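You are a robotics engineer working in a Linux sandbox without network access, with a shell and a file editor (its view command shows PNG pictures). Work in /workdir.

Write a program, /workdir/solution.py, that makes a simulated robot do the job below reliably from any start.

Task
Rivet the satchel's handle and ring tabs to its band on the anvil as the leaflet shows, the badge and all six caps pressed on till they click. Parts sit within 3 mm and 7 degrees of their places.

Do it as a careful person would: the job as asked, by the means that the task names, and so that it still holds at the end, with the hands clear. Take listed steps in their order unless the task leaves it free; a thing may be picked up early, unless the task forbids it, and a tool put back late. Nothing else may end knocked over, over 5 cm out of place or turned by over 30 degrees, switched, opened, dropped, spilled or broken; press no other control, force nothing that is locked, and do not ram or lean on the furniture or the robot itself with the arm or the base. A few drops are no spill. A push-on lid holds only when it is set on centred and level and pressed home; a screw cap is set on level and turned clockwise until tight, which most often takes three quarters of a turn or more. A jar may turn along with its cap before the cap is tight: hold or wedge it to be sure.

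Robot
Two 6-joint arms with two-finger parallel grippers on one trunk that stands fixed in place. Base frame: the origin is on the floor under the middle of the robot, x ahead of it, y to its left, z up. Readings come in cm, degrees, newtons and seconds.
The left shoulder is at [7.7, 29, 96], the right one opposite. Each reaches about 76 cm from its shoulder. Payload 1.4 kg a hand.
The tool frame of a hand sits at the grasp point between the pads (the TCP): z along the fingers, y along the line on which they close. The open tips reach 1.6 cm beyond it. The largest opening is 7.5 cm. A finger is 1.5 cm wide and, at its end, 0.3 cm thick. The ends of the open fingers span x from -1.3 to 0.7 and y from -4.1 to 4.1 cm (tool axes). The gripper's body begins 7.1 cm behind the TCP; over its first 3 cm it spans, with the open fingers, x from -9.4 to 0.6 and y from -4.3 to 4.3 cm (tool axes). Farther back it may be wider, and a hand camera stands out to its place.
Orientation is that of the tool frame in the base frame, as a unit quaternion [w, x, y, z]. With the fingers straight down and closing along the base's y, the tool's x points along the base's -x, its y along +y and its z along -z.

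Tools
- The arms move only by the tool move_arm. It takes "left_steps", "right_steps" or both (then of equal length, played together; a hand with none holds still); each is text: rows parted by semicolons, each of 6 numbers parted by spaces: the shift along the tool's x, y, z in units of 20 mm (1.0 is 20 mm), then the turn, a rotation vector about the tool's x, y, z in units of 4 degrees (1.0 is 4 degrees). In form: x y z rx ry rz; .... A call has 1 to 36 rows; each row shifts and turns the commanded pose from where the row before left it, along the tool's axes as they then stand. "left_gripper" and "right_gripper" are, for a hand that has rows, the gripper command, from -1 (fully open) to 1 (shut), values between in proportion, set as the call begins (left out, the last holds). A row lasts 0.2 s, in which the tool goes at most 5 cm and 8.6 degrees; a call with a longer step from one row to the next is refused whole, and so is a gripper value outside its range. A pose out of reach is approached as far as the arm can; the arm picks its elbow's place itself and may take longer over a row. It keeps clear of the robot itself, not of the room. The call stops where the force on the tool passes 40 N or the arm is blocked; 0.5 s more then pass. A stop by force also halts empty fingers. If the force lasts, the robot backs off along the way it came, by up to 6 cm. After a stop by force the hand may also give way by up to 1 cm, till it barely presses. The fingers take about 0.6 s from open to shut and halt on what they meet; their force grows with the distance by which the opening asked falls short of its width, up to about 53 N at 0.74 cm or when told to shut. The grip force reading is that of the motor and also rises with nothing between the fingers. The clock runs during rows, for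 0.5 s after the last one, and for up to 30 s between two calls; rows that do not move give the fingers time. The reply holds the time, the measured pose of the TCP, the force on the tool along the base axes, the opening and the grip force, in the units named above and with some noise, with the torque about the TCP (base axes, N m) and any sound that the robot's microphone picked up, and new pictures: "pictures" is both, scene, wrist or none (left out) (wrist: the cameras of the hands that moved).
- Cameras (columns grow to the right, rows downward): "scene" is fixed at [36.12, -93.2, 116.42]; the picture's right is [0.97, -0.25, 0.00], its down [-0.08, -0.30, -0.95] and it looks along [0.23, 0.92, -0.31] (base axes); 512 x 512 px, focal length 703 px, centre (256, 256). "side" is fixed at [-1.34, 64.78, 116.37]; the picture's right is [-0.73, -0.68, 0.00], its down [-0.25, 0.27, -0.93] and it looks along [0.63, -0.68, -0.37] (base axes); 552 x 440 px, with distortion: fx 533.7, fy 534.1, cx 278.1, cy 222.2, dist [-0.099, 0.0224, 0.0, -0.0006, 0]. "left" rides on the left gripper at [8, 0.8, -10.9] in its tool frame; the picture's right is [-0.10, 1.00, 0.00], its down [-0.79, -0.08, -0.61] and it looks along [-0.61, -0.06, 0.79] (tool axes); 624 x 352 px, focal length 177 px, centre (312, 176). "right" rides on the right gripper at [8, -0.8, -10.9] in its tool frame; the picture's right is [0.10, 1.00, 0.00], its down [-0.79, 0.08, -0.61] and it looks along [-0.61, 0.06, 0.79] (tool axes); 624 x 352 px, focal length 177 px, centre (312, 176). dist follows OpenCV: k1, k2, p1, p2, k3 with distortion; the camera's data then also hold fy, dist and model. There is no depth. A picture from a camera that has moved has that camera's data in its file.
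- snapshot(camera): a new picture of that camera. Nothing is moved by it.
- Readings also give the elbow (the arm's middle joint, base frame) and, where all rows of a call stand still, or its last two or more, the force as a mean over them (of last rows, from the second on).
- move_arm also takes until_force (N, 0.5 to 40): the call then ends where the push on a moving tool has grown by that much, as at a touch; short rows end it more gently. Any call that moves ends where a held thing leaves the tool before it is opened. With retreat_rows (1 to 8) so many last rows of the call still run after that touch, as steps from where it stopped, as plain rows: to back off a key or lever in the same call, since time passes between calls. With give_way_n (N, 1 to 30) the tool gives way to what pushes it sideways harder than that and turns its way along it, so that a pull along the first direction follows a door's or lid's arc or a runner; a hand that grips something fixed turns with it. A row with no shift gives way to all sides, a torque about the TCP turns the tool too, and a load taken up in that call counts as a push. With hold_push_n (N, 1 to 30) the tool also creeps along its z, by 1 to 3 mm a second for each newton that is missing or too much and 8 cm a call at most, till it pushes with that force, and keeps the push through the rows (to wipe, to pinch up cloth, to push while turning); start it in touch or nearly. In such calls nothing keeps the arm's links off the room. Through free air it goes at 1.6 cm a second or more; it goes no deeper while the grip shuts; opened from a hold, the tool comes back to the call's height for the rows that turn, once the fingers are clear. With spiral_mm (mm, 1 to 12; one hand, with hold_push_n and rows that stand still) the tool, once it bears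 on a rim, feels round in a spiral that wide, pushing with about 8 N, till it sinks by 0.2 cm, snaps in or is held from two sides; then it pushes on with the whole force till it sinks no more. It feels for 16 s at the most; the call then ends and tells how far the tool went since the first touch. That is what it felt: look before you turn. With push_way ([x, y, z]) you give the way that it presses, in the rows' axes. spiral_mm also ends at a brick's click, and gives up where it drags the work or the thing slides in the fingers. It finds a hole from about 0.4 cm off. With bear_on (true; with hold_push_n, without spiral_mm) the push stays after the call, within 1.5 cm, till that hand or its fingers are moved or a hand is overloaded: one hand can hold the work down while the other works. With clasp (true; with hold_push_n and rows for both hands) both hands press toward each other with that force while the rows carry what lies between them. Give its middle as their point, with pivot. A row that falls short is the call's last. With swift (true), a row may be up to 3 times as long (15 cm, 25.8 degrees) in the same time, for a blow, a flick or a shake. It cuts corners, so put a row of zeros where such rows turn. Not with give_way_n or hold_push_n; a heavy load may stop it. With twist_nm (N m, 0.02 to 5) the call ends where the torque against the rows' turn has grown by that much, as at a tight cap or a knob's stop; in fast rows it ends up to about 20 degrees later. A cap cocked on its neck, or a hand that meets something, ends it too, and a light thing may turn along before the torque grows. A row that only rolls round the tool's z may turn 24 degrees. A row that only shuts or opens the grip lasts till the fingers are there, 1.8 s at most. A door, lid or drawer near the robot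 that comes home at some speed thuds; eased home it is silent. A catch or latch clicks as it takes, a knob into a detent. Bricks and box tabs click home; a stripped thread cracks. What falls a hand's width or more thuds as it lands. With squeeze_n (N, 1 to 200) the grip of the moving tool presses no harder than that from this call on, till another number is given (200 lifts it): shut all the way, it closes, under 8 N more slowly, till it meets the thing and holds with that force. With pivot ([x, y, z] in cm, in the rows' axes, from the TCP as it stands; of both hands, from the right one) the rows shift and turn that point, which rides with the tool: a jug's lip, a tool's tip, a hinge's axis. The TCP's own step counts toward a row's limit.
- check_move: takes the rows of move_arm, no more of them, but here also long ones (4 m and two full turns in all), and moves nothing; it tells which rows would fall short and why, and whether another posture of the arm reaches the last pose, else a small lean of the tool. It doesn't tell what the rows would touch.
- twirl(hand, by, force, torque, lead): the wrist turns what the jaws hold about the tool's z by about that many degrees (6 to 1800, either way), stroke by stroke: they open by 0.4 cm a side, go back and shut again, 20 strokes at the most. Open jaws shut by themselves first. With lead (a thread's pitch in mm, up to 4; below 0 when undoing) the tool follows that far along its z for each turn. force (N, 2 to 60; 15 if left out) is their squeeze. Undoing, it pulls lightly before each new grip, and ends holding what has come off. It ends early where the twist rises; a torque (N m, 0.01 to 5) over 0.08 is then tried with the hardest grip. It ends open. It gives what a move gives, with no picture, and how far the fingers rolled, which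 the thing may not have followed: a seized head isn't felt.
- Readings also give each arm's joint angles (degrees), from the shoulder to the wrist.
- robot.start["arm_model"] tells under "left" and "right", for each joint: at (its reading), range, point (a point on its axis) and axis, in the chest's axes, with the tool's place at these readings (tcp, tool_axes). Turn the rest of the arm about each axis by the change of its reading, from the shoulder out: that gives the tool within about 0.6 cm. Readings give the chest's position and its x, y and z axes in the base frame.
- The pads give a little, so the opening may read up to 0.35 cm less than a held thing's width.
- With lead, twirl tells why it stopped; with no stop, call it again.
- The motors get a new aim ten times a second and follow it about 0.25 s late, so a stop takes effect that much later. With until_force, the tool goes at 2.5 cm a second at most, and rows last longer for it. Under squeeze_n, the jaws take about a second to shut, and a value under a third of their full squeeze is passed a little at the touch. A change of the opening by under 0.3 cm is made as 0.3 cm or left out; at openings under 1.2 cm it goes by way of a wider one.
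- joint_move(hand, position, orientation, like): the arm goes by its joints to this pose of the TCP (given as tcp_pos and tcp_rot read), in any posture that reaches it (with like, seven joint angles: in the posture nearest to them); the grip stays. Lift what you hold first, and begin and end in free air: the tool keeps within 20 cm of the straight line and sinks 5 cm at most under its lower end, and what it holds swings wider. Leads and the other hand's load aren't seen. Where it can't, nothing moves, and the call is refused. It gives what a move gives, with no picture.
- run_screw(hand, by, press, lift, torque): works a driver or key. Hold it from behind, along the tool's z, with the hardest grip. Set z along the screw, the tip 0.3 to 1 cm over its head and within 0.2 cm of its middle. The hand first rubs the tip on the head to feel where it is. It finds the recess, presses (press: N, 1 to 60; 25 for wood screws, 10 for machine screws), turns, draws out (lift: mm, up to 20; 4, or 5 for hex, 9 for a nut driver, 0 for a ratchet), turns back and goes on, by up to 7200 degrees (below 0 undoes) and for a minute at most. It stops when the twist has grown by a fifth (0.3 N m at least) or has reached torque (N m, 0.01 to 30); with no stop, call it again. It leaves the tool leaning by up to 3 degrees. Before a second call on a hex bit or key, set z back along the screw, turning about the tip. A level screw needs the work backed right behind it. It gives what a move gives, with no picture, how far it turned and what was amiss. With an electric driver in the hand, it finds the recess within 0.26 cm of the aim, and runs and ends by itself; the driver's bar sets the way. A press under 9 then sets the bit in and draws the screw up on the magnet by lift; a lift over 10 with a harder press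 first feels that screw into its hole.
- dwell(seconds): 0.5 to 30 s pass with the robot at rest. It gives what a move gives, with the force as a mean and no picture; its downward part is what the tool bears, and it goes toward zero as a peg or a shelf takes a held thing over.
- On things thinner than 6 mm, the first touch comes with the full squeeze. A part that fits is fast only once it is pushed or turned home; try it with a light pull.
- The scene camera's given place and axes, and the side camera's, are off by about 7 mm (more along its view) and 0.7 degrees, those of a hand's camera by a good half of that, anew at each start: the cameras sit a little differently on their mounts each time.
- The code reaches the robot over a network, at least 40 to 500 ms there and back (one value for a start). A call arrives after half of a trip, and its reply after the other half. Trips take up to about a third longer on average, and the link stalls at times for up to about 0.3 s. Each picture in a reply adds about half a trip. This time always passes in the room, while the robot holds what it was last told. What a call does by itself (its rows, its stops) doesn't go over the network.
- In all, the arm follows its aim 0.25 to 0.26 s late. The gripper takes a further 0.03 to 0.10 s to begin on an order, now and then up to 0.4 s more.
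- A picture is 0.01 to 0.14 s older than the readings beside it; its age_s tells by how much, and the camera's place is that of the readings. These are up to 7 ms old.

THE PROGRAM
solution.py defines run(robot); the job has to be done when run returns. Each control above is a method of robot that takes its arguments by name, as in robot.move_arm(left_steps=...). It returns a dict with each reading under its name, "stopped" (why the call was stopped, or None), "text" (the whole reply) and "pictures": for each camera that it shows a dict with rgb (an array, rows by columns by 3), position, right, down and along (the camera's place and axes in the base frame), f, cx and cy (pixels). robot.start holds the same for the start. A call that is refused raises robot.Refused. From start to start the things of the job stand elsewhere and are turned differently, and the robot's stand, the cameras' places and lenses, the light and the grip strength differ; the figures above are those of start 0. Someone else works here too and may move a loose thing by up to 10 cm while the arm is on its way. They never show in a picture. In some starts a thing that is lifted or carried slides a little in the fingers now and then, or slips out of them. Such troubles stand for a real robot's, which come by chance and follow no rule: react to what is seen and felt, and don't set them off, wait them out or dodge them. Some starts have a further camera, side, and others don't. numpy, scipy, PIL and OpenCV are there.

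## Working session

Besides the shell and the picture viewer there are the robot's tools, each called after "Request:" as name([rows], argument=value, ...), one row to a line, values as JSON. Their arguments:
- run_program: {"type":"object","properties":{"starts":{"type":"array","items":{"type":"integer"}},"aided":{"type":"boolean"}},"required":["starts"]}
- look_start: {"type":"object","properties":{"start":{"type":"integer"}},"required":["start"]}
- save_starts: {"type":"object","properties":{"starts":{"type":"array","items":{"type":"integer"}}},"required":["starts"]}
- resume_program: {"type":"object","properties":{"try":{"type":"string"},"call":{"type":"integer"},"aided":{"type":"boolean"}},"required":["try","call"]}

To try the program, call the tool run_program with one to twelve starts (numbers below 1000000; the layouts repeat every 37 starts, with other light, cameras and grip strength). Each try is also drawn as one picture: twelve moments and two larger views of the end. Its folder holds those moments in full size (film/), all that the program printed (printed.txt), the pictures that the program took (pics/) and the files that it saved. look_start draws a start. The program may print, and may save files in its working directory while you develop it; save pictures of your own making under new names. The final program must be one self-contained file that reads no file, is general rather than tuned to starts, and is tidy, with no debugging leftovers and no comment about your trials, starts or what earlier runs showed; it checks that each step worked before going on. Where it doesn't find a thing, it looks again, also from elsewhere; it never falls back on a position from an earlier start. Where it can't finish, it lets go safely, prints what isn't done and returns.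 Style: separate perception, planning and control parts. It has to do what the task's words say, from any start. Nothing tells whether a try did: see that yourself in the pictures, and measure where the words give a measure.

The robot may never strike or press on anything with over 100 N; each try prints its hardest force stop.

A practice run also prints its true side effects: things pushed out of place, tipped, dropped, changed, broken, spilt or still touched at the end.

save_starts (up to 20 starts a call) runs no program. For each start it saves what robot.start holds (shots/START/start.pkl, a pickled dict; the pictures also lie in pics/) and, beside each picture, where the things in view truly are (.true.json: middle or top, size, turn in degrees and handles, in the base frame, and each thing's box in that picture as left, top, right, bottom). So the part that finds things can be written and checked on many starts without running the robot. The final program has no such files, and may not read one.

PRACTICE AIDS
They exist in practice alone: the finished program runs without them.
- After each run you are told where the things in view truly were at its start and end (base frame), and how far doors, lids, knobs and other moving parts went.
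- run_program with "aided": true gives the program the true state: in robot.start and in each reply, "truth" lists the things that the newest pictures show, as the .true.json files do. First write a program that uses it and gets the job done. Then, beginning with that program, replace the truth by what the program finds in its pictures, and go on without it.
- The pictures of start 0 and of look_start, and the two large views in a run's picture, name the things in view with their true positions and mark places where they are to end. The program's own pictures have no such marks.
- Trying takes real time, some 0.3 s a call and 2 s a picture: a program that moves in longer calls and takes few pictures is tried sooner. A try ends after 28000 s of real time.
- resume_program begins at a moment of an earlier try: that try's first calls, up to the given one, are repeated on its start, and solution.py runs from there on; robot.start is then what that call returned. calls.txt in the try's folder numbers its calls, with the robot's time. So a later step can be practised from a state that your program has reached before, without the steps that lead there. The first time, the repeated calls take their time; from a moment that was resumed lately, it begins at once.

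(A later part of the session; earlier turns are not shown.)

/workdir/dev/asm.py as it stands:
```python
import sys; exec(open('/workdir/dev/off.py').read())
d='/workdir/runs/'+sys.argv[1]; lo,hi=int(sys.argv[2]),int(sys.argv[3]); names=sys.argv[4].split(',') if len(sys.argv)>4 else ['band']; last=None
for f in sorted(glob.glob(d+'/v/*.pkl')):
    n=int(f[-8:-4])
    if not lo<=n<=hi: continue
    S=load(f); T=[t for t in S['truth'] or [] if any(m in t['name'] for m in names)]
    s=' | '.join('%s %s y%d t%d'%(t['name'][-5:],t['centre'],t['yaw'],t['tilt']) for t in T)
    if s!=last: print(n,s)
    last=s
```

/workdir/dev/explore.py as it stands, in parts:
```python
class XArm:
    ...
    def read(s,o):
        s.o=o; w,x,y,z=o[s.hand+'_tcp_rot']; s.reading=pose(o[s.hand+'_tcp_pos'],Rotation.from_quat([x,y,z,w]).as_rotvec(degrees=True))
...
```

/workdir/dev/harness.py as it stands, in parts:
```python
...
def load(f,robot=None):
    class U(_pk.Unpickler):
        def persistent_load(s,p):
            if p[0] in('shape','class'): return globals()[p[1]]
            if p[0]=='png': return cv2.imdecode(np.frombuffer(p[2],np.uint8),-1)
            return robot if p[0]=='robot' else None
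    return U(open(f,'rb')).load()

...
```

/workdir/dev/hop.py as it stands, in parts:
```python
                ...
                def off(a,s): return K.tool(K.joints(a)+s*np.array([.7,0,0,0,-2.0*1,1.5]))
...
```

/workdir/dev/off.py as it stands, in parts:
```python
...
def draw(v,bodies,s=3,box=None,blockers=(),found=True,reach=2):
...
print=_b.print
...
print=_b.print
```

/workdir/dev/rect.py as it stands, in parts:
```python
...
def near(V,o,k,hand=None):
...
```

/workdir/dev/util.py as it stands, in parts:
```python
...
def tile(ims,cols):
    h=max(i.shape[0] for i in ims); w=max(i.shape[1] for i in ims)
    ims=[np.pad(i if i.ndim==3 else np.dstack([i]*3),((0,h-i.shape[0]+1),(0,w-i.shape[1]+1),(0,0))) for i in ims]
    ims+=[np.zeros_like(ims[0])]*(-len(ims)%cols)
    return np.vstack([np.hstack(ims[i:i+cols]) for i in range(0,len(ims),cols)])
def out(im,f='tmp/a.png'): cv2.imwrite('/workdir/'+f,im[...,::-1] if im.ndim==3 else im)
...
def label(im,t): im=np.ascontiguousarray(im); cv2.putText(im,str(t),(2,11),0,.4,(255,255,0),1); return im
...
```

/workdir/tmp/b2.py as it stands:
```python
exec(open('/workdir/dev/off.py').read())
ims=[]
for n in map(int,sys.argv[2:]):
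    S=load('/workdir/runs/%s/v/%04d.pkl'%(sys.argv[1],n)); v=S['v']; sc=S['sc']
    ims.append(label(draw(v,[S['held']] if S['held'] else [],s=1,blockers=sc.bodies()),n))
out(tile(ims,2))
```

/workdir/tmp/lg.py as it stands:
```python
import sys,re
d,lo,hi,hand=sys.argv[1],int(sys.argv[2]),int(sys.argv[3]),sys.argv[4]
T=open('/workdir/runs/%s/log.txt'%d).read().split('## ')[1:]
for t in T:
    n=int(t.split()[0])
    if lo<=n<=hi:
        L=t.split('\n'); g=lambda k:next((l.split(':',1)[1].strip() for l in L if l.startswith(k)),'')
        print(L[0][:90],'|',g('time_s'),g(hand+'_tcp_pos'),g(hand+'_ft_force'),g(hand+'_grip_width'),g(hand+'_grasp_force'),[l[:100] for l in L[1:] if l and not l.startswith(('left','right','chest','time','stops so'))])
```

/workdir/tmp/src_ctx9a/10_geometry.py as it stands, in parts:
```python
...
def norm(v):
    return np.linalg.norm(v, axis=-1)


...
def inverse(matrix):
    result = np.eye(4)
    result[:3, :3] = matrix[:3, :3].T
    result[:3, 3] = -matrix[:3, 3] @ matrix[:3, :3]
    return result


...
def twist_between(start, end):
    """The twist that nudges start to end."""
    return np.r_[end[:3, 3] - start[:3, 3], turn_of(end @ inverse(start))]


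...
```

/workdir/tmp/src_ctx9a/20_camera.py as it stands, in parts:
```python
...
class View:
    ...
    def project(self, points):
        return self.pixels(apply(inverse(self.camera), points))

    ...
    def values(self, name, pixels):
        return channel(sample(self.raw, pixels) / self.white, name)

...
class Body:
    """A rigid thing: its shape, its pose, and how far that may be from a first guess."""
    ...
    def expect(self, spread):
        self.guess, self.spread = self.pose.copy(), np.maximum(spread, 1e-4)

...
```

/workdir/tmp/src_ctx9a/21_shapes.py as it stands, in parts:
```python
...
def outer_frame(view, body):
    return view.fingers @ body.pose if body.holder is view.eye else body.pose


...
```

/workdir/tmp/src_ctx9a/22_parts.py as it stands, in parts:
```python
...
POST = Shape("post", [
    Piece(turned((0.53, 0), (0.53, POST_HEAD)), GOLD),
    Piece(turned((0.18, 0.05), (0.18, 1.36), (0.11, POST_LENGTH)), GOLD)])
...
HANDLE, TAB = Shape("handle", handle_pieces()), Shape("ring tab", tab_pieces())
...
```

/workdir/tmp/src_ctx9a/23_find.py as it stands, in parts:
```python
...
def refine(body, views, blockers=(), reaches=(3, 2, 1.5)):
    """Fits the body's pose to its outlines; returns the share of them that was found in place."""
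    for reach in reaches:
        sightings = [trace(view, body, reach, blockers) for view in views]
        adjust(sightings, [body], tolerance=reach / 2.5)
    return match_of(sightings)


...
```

View /workdir/tmp/a.png

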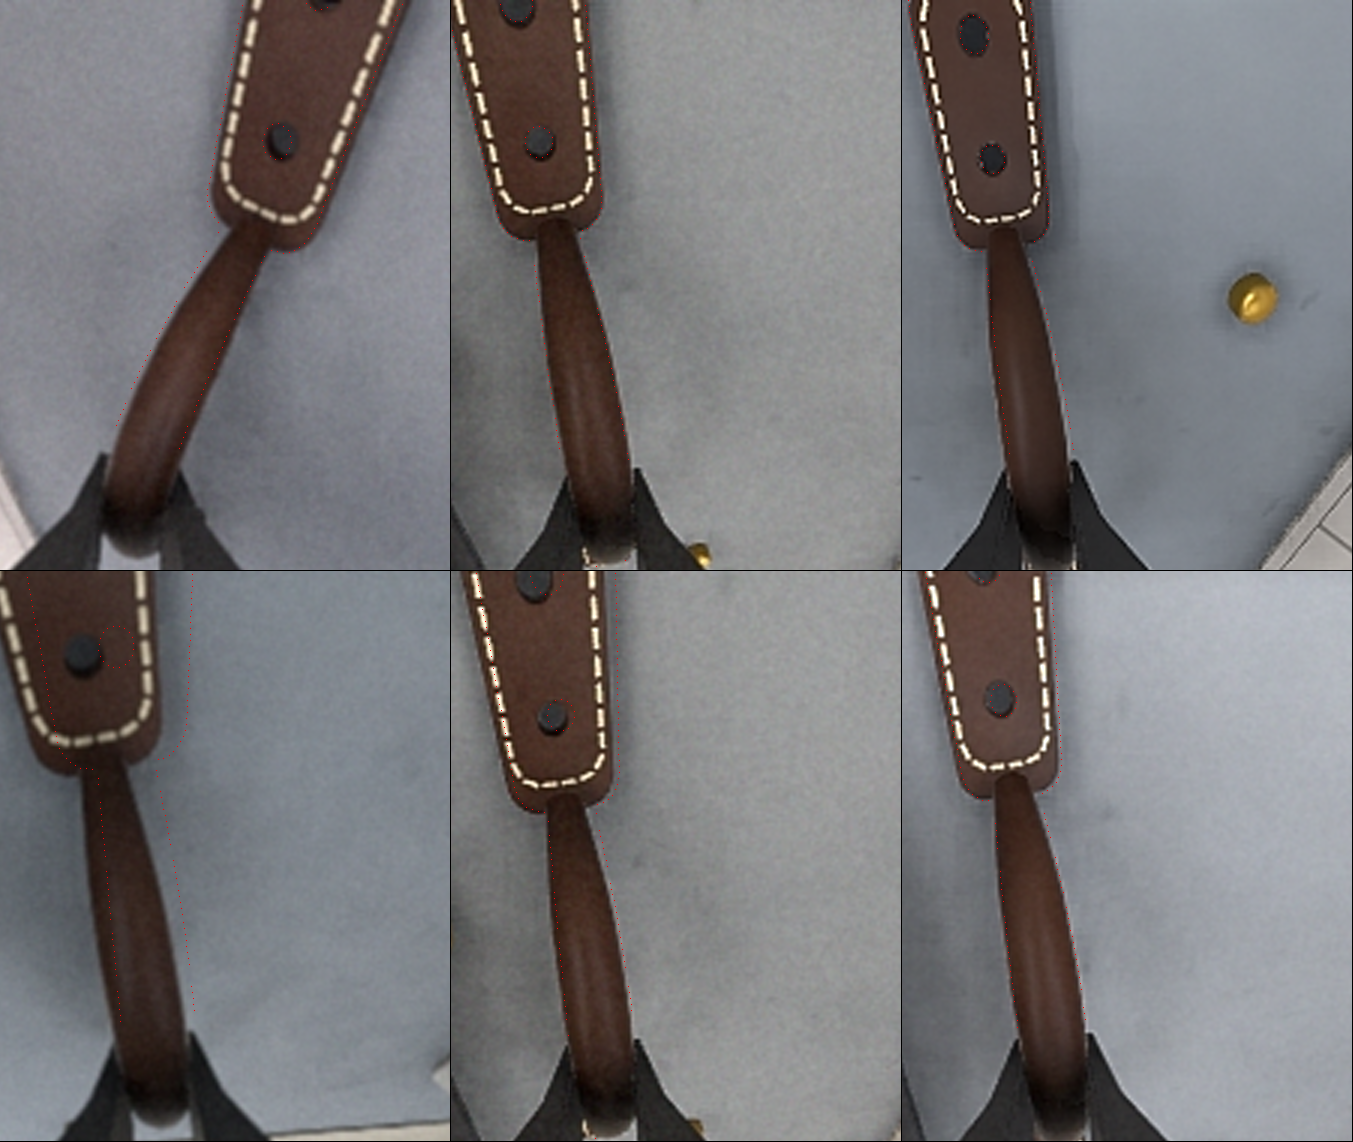

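```bash
cd /workdir && cat > tmp/h2.py <<'E'
exec(open('/workdir/dev/off.py').read())
D=load('/workdir/tmp/H.pkl')
def opened(im,k): return cv2.morphologyEx(im,cv2.MORPH_OPEN,cv2.getStructuringElement(cv2.MORPH_ELLIPSE,(k,k))) if k else im
for r,Ss in list(D.items())[:6]:
    if r=='040_start8': continue
    v=Ss[0]['v']; b=[b for b in Ss[0]['sc'].loose if b.shape is HANDLE][0]
    hold=inverse(v.fingers)@b.pose
    for k in (0,3,5):
        o=[]
        for S in Ss:
            v=S['v']; raw=v.raw; v.raw=opened(raw,k)
            h=Body(HANDLE,hold); h.holder=v.eye; res=[]
            for sp in ((0.02,0.2,0.02,3,0.05,1),(0.1,0.2,0.08,3,0.7,1)):
                h.pose=hold; h.expect(sp); q=refine(h,[v],[],(3,2,1.5)); t=twist_between(hold,h.pose); res.append((q,t))
            o.append('q%.2f/%.2f y%.2f r%.1f w%.1f p%.1f'%(res[0][0],res[1][0],*res[0][1][[1,3,5]],res[1][1][4])); v.raw=raw
        print(r[-11:],k,' | '.join(o))
E
python3 tmp/h2.py
```

```text
042_start3 0 q0.90/0.95 y-0.02 r1.8 w0.0 p1.4 | q0.93/0.92 y-0.01 r1.7 w-0.2 p1.1 | q0.83/0.90 y0.04 r1.3 w-0.5 p0.4
042_start3 3 q0.91/0.95 y-0.02 r1.8 w0.0 p1.4 | q0.93/0.91 y0.00 r1.6 w-0.2 p1.0 | q0.83/0.88 y0.04 r1.2 w-0.4 p0.5
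042_start3 5 q0.96/0.95 y-0.01 r1.6 w-0.0 p1.3 | q0.94/0.92 y0.01 r1.4 w-0.2 p1.0 | q0.83/0.85 y0.03 r1.2 w-0.3 p0.6
042_start9 0 q0.94/0.96 y0.06 r0.1 w-0.4 p1.1 | q0.95/0.89 y0.03 r0.4 w-0.3 p0.8 | q0.72/0.85 y-0.08 r1.5 w0.5 p2.2
042_start9 3 q0.92/0.93 y0.06 r0.1 w-0.4 p1.1 | q0.98/0.97 y0.02 r0.5 w-0.3 p0.9 | q0.76/0.86 y-0.06 r1.4 w0.2 p1.1
042_start9 5 q0.92/0.94 y0.06 r0.1 w-0.4 p1.2 | q0.95/0.95 y-0.01 r0.9 w-0.3 p0.9 | q0.79/0.84 y-0.05 r1.3 w0.1 p0.8
042_start16 0 q0.93/0.92 y-0.01 r-2.1 w0.5 p0.8 | q0.90/0.91 y-0.02 r-2.2 w0.7 p0.1 | q0.88/0.92 y-0.01 r-2.1 w0.8 p0.8
042_start16 3 q0.97/0.96 y-0.02 r-2.0 w0.5 p0.5 | q0.93/0.92 y-0.03 r-1.9 w0.7 p0.4 | q0.90/0.90 y-0.01 r-2.2 w0.8 p0.4
042_start16 5 q0.97/0.96 y-0.02 r-2.0 w0.5 p0.5 | q0.89/0.90 y-0.03 r-1.9 w0.8 p0.3 | q0.87/0.87 y-0.01 r-2.3 w0.9 p0.3
040_start9 0 q0.66/0.67 y-0.48 r4.8 w1.2 p-1.7 | q0.59/0.62 y-0.51 r5.0 w1.4 p-1.9 | q0.68/0.70 y-0.26 r1.9 w0.6 p-1.0
040_start9 3 q0.95/0.96 y0.00 r-0.6 w-1.2 p1.2 | q0.71/0.74 y-0.27 r2.4 w-0.2 p-0.3 | q0.67/0.66 y-0.54 r5.4 w1.3 p-2.2
040_start9 5 q0.95/0.96 y0.04 r-1.0 w-1.3 p1.2 | q0.95/0.95 y0.01 r-0.8 w-1.5 p0.9 | q0.73/0.80 y-0.04 r-0.3 w-1.2 p0.6
040_start13 0 q0.90/0.89 y-0.01 r0.0 w-0.6 p0.8 | q0.92/0.87 y-0.14 r1.3 w0.0 p0.2 | q0.77/0.74 y-0.15 r1.6 w0.0 p-0.5
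040_start13 3 q0.92/0.92 y-0.01 r-0.0 w-0.6 p0.9 | q0.95/0.98 y-0.01 r-0.1 w-0.7 p0.8 | q0.80/0.80 y-0.02 r0.0 w-0.7 p0.1
040_start13 5 q0.92/0.94 y-0.01 r0.0 w-0.6 p0.9 | q0.89/0.93 y-0.02 r0.1 w-0.8 p0.5 | q0.81/0.82 y-0.01 r0.0 w-0.7 p0.2
```

```bash
cd /workdir && awk '/PLAN cap/{c++} c>=3{print}' runs/042_start16/dev.txt | grep -v "in hand\|at grasp\|cand\|rivets\|gold" | sed 's/ seen \[.*\] h/ h/; s/  */ /g' | cut -c1-150 | awk '/^ dab/{n++; if(n>5 && n%6) next} !/^ dab/{n=0} {print}' | head -90;  python3 dev/asm.py 042_start16 660 870 band | cut -c1-200 | tr '\n' ';'
```

```text
PLAN cap at 7.5 cm from th cap [ 48.9 -23.6 74.1]->[36.9 11.1 77.6] right cost 1.9 tilt 20->20 az -30->45 at [ 0.3 -0.2 0.4]
 seen q 1.00 [-0.17 0.14 -0.01 -0. -0. 0. ] [1.0] T [49.8, -22.8, 74.5] y70 t0
 shut w 1.12 of 1.14 []
 dab [-0.05 -0.03 -0.38] h 77.89 [-0.1 -0.4 1.8]
 levelled [-0.22 -0.23 0.25] T-est [ 1.11 0.71 -0.39] t1/0
 dab [0.15 0.3 0.35] h 78.59 [ 0. -0.6 2.9]
 dab [ 0.07 0.04 -0.24] h 78.07 [0.6 0.3 1.3]
 dab [-0.03 0.1 -0.28] h 78.08 [0.2 0.6 2.4]
 dab [-0.01 -0.02 -0.27] h 78.08 [ 0.2 -0.3 2.2]
 dab [ 0.19 -0.03 -0.28] h 78.09 [0.4 0.5 3.1]
 dab [ 0.01 0. -0.3 ] h 78.08 [-0. -0.8 1.6]
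 levelled [-0.1 -0.1 0.12] T-est [ 1.18 0.78 -0.39] t2/1
 dab [ 0.03 0.13 -0.14] h 78.19 [0.4 0.6 4. ]
 dab [ 0.08 -0.08 -0.2 ] h 78.17 [0.2 0.5 4.2]
 dab [-0.05 -0. -0.2 ] h 78.18 [ 0.2 -0.2 3.8]
 dab [ 0.04 -0.08 -0.2 ] h 78.17 [-0.2 -0.8 4. ]
 dab [ 0.11 0. -0.16] h 78.19 [-0. -0.4 3.1]
 dab [-0.13 0.05 -0.19] h 78.18 [0.2 0.2 3.5]
TROUBLE the cap does not go into its place call 715
EXAMINED cap [ 48.6 -23.4 74.1] t0 0.00 -> cap [ 48.7 -23.3 74. ] t0 0.94 T [49.7, -22.7, 74.5] y75 t0
PLAN cap at 7.5 cm from th cap [ 48.7 -23.3 74. ]->[36.9 11.1 77.6] right cost 2.2 tilt 20->20 az -30->45 at [ 0.3 -0.2 0.4]
 seen q 1.00 [-0.06 -0.12 -0. -0. 0. -0. ] [1.0] T [49.7, -22.7, 74.5] y75 t0
 shut w 1.12 of 1.14 []
 dab [-0.22 -0.11 -0.2 ] h 78.14 [ 0.2 -0.2 2.2]
 levelled [-0.09 -0.1 0.11] T-est [ 0.81 0.43 -0.01] t1/0
 dab [ 0.16 0.23 -0.01] h 78.27 [-0.6 -0.6 2. ]
 dab [ 0.12 0.06 -0.01] h 78.30 [-1.4 -1.7 2.2]
 dab [-0.01 0.02 -0.03] h 78.29 [-1. -0.8 2.1]
 dab [ 0.05 -0.05 -0.05] h 78.27 [0.3 1.2 3.3]
 dab [ 0.13 -0.02 -0.04] h 78.28 [-0.6 -0.7 2.2]
 dab [-0.02 0.14 -0.06] h 78.27 [-0. -0.1 3.2]
 levelled [-0.05 -0.05 0.06] T-est [ 0.89 0.57 -0.02] t1/0
 dab [0.07 0.17 0.04] h 78.35 [-0.9 -1.4 2. ]
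 dab [ 0.05 -0.01 -0.02] h 78.30 [-0.4 -0.6 2.7]
 dab [-0.21 0.17 0.02] h 78.30 [0.2 0.5 3.2]
 dab [ 0.01 0.04 -0. ] h 78.31 [0.5 0.2 3.3]
 dab [-0.1 -0.13 -0.34] h 77.96 [-0.2 -0.3 1.5]
 DABS cap right 13
 HEARD heard: snap call 764
 press 20 [-0.06 -0.04 -0.13] [-1.05 -0.9 1.44] ['heard: snap']
 SNAPHELD cap True 20 tilt 19 r 51 w 1.09 [-0.06 -0.04 -0.13 -0.03 0.13 -0.09]
 RESULT cap at 7.5 cm from th q 0.63 [-0.13 0.08 -0.11 3.21 9.19 -0.01] T [37.4, 11.4, 78.0] y151 t0 call 773
STEP DONE the cap at 7.5 cm from the anvil's middle call 773 real 4644
PLAN cap at -7.5 cm from t cap [54.9 9.5 74. ]->[36.7 -3.9 77.6] left cost 3.2 tilt 40->40 az -15->-75 at [ 0.3 -0.1 0.6]
 seen q 1.00 [-0.1 0.1 -0.01 -0. 0. -0. ] [1.0] T [55.6, 9.9, 74.5] y23 t0
 shut w 1.09 of 1.14 []
 dab [-0.23 -0.19 0.05] h 78.14 [-0.1 0.1 4.5]
 levelled [ 0.02 -0.09 -0.03] T-est [0.89 0.17 0.02] t2/0
 dab [-0.06 -0.03 -0.33] h 77.73 [-0.7 0.6 2.9]
 DABS cap left 1
 press 20 [-0.07 -0.07 -0. ] [0.1 0.09 2.66] []
 press 25 [-0.02 -0.09 -0.01] [0.29 0.17 3.07] []
 press 29 [ 0.01 -0.04 -0. ] [-0.53 0.29 1.38] []
 press 33 [ 0.05 -0.02 -0.01] [-0.84 0.44 2.25] []
 press 36 [ 0.03 -0.04 -0.01] [-0.33 0.79 2.16] []
 press 39 [-0. -0.02 0.01] [-0.38 0.54 1.83] []
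 SNAPHELD cap False 39 tilt 41 r 45 w 1.09 [-0. -0.02 0.01 -0.6 0.23 -0.31]
 RESULT cap at -7.5 cm from t q 0.64 [ 0.14 -0.04 0.12 -5.93 -8.44 -0.01] T [37.4, -3.5, 78.1] y-32 t0 call 804
PUSH cap [36.8 -3.8 77.6]->[36.8 -3.8 77.6] right cost 0.2 tilt 0->0 az 15->15 at [0. 0.1 0.9] r 40
 on top [0.41 0.21 3.34] [-0.53 -1.04 27.36] 1.43
 on top [0.5 0.32 3.33] [-1.16 -1.58 27.56] 1.43
 on top [0.46 0.31 3.3 ] [-0.8 -1.82 28.05] 1.43
 on top [0.35 0.3 3.22] [-0.46 -1.4 28.43] 1.43
 on top [0.41 0.37 3.31] [-1.21 -1.93 27.86] 1.43
 on top [0.25 0.28 3.2 ] [-0.31 -0.95 27.76] 1.43
 press 20 [0.16 0.13 0.32] [ 2.16 0.15 13.98] []
 SNAP cap False 20
 RESULT cap at -7.5 cm from t q 0.29 [-0.11 -0.1 -0.14 -0.74 -3.28 0.02] T [49.9, 0.8, 76.4] y86 t10 call 824
TROUBLE a cap is not where it should be call 824
gone []
ANVIL [36.8 3.61 74. ] 89.6 call 832 cpu 322 mem ['150104', '144924']
STOCK cap(18.3,-5.7,74.1) cap(27.3,18.0,74.7 t89) cap(55.5,7.8,74.6 t89)
EXAMINED cap [55.5 7.8 74.6] t89 0.00 -> cap [56.8 8. 74.1] t0 0.87 T [57.5, 8.4, 74.5] y-177 t153
PLAN cap at -7.5 cm from t cap [56.8 8. 74.1]->[36.7 -3.9 77.6] left cost 5.7 tilt 40->40 az -0->-90 at [0.3 0. 0.6]
 seen q 0.86 [ 0.04 -0.04 0. 0. -0. -0. ] [0.86, 0.86, 0.95, 0.91] T [57.5, 8.4, 74.5] y-177 t153
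 shut w 1.26 of 1.14 []
 dab [-0.66 0.89 -1.07] h 76.98 [ 0.4 -0. 0.5]
 dab [-0.86 0.82 -1.05] h 77.02 [ 0.2 -0.1 -0.5]
 dab [-0.9 0.88 -1.1 ] h 76.97 [-0. -0.3 0.1]
 dab [-0.84 0.93 -1.12] h 76.92 [-0.5 0.5 0. ]
TROUBLE the cap does not go into its place call 868
EXAMINED cap [56.6 8.1 74.1] t0 0.00 -> cap [56.6 8.1 74.1] t0 0.82 T [57.2, 8.5, 74.5] y-176 t153
PLAN cap at -7.5 cm from t cap [56.6 8.1 74.1]->[36.7 -3.9 77.6] left cost 5.3 tilt 40->40 az 0->-90 at [0.3 0. 0.6]
 seen q 0.86 [ 0.01 -0.03 0. 0. -0. -0. ] [0.86, 0.86, 0.91, 0.91] T [57.2, 8.5, 74.5] y-176 t153
 shut w 1.26 of 1.14 []
Traceback (most recent call last):
 File "solution.py", line 2392, in run
 job.work()
 ~~~~~~~~^^
 File "solution.py", line 2370, in work
661  band [37.5, 4.1, 76.9] y-90 t0;685  band [37.4, 4.0, 76.9] y-90 t0;687  band [37.4, 3.9, 76.9] y-90 t0;689  band [37.4, 3.8, 76.9] y-90 t0;692  band [37.4, 3.9, 76.9] y-90 t0;700  band [37.4, 3.8, 76.9] y-90 t0;701  band [37.4, 3.9, 76.9] y-90 t0;704  band [37.4, 4.0, 76.9] y-90 t0;705  band [37.5, 4.0, 76.9] y-90 t0;713  band [37.4, 3.9, 76.9] y-90 t0;715  band [37.5, 3.8, 76.9] y-90 t0;747  band [37.5, 3.9, 76.9] y-90 t0;768  band [37.4, 3.9, 76.9] y-90 t0;788  band [37.4, 4.1, 76.9] y-90 t0;798  band [37.4, 4.0, 76.9] y-90 t0;806  band [40.2, -4.1, 77.5] y-154 t14;808  band [40.3, -4.0, 77.5] y-154 t14;819  band [42.4, -3.0, 77.1] y-151 t12;821  band [43.2, -2.8, 76.7] y-152 t11;824  band [43.2, -2.9, 76.7] y-152 t10;827  band [43.4, -2.9, 76.7] y-152 t10;829  band [43.3, -2.8, 76.6] y-153 t10;832  band [44.5, -6.0, 76.8] y177 t19;834  band [44.5, -6.1, 76.6] y178 t10;858  band [44.5, -6.2, 76.6] y178 t10;
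```

```bash
cd /workdir && python3 tmp/lg.py 042_start16 796 809 left | cut -c1-170;  python3 tmp/lg.py 042_start16 796 809 right | cut -c1-170; ls runs/042_start16/v | awk '$1>="0795" && $1<="0812"' | tr '\n' ' '; python3 tmp/b2.py 042_start16 798 801 804 808
```

```text
796 move_arm {}  | 2741.1 [37.07, -3.42, 82.68] [-0.2, 0.4, -0.1] 1.99 0.0 []
797 check_move {}  |      ['every row is in reach']
798 move_arm {'left_gripper': -0.33333333333333326, 'pictures': 'wrist'}  | 2747.6 [42.83, -4.39, 82.39] [0.6, -0.6, -0.1] 4.98 0.0 []
799 check_move {}  |      ['every row is in reach']
800 move_arm {'left_gripper': -0.33333333333333326}  | 2757.0 [36.45, -5.77, 81.43] [0.1, -0.2, 1.1] 4.98 0.1 []
801 move_arm {'left_gripper': -0.33333333333333326, 'pictures': 'wrist'}  | 2758.3 [36.43, -5.75, 81.4] [-0.8, 0.0, -0.1] 4.98 0.1 []
802 move_arm {}  | 2766.9 [24.24, 42.88, 97.97] [0.6, -0.1, 0.2] 4.98 0.1 []
803 check_move {}  |      ['every row is in reach']
804 move_arm {'right_gripper': -0.33333333333333326, 'pictures': 'wrist'}  | 2774.6 [24.23, 42.89, 97.97] [0.6, 0.6, 0.7] 4.98 0.1 []
805 check_move {}  |      ['every row is in reach']
806 move_arm {'squeeze_n': 200, 'right_gripper': 0.9066666666666667, 'pictures': 'wrist'}  | 2782.9 [24.21, 42.89, 97.96] [0.1, 0.7, -0.3] 4.98 0.0 []
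807 move_arm {}  | 2785.8 [24.21, 42.89, 97.96] [0.7, 1.4, -0.8] 4.98 0.0 []
808 move_arm {'pictures': 'wrist'}  | 2787.8 [24.21, 42.89, 97.96] [0.5, 0.7, 0.0] 4.98 0.1 []
809 move_arm {}  | 2790.4 [24.2, 42.89, 97.96] [0.4, 1.1, 0.6] 4.98 0.0 []
796 move_arm {}  | 2741.1 [25.29, -41.69, 97.31] [-0.2, 0.7, -0.1] 4.98 0.1 []
797 check_move {}  |      ['every row is in reach']
798 move_arm {'left_gripper': -0.33333333333333326, 'pictures': 'wrist'}  | 2747.6 [25.32, -41.71, 97.31] [-0.5, 0.2, 0.3] 4.98 0.1 []
799 check_move {}  |      ['every row is in reach']
800 move_arm {'left_gripper': -0.33333333333333326}  | 2757.0 [25.32, -41.71, 97.31] [0.3, -0.5, 0.6] 4.98 0.0 []
801 move_arm {'left_gripper': -0.33333333333333326, 'pictures': 'wrist'}  | 2758.3 [25.32, -41.71, 97.31] [0.5, 0.3, -0.2] 4.98 0.1 []
802 move_arm {}  | 2766.9 [25.32, -41.71, 97.31] [0.2, -0.4, -0.5] 4.98 0.1 []
803 check_move {}  |      ['every row is in reach']
804 move_arm {'right_gripper': -0.33333333333333326, 'pictures': 'wrist'}  | 2774.6 [37.65, 0.44, 81.68] [-0.2, -0.8, -0.2] 4.98 0.1 []
805 check_move {}  |      ['every row is in reach']
806 move_arm {'squeeze_n': 200, 'right_gripper': 0.9066666666666667, 'pictures': 'wrist'}  | 2782.9 [37.84, -2.94, 83.69] [0.4, 1.0, 4.5] 1.43 59.4 []
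807 move_arm {}  | 2785.8 [37.84, -2.9, 83.56] [0.7, -0.3, 11.5] 1.43 59.3 []
808 move_arm {'pictures': 'wrist'}  | 2787.8 [37.91, -2.88, 83.48] [0.6, -0.5, 17.2] 1.43 59.0 []
809 move_arm {}  | 2790.4 [37.98, -2.84, 83.39] [-0.6, -1.4, 21.1] 1.43 58.9 []
0798.pkl 0801.pkl 0804.pkl 0806.pkl 0808.pkl 
```

View /workdir/tmp/a.png

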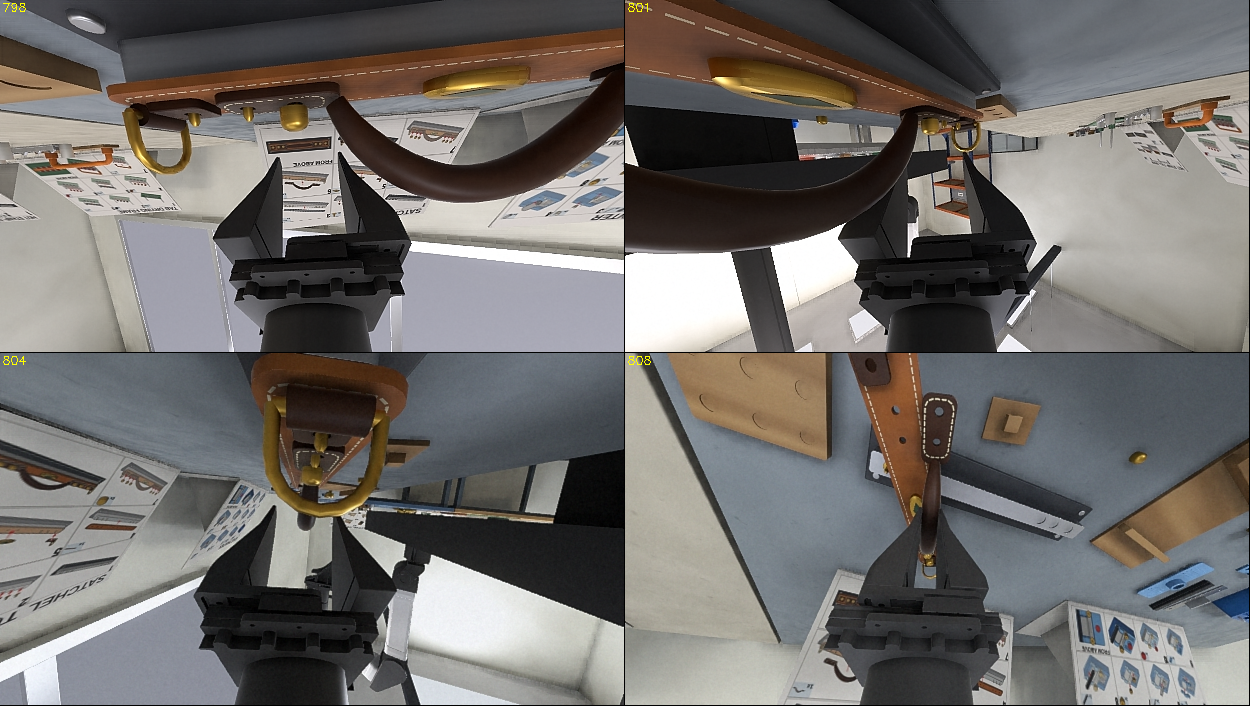

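```bash
cd /workdir && cat > tmp/b3.py <<'E'
exec(open('/workdir/dev/off.py').read())
ims=[]
for n in map(int,sys.argv[2:]):
    S=load('/workdir/runs/%s/v/%04d.pkl'%(sys.argv[1],n)); v=S['v']; sc=S['sc']; h=S['held']
    P=outer_frame(v,h)[:3,3]; near=sorted([b for b in sc.placed if b.shape is POST],key=lambda b:norm(b.place-P))[:1]
    c=v.project(P); ims.append(label(draw(v,[h]+near,s=5,blockers=[],box=(c[0]-30,c[1]-35,c[0]+30,c[1]+25)),n))
    T={k:min([t for t in S['truth'] if k in t['name']],key=lambda t:norm(np.array(t['centre'])-P),default=None) for k in ('cap','post')}
    print(n,'est',P,near and near[0].place,[(t['centre'],t['tilt']) for t in T.values() if t])
out(tile(ims,4))
E
ls runs/042_start16/v | awk '$1>="0675" && $1<="0700"' | tr '\n' ' '; python3 tmp/b3.py 042_start16 681 683 684 685 686 687 688 689
```

```text
0677.pkl 0679.pkl 0682.pkl 0684.pkl 0685.pkl 0686.pkl 0687.pkl 0688.pkl 0689.pkl 0690.pkl 0691.pkl 0692.pkl 0695.pkl 0697.pkl 0698.pkl 0699.pkl Traceback (most recent call last):
  File "/workdir/tmp/b3.py", line 4, in <module>
    S=load('/workdir/runs/%s/v/%04d.pkl'%(sys.argv[1],n)); v=S['v']; sc=S['sc']; h=S['held']
  File "<string>", line 40, in load
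FileNotFoundError: [Errno 2] No such file or directory: '/workdir/runs/042_start16/v/0681.pkl'
```

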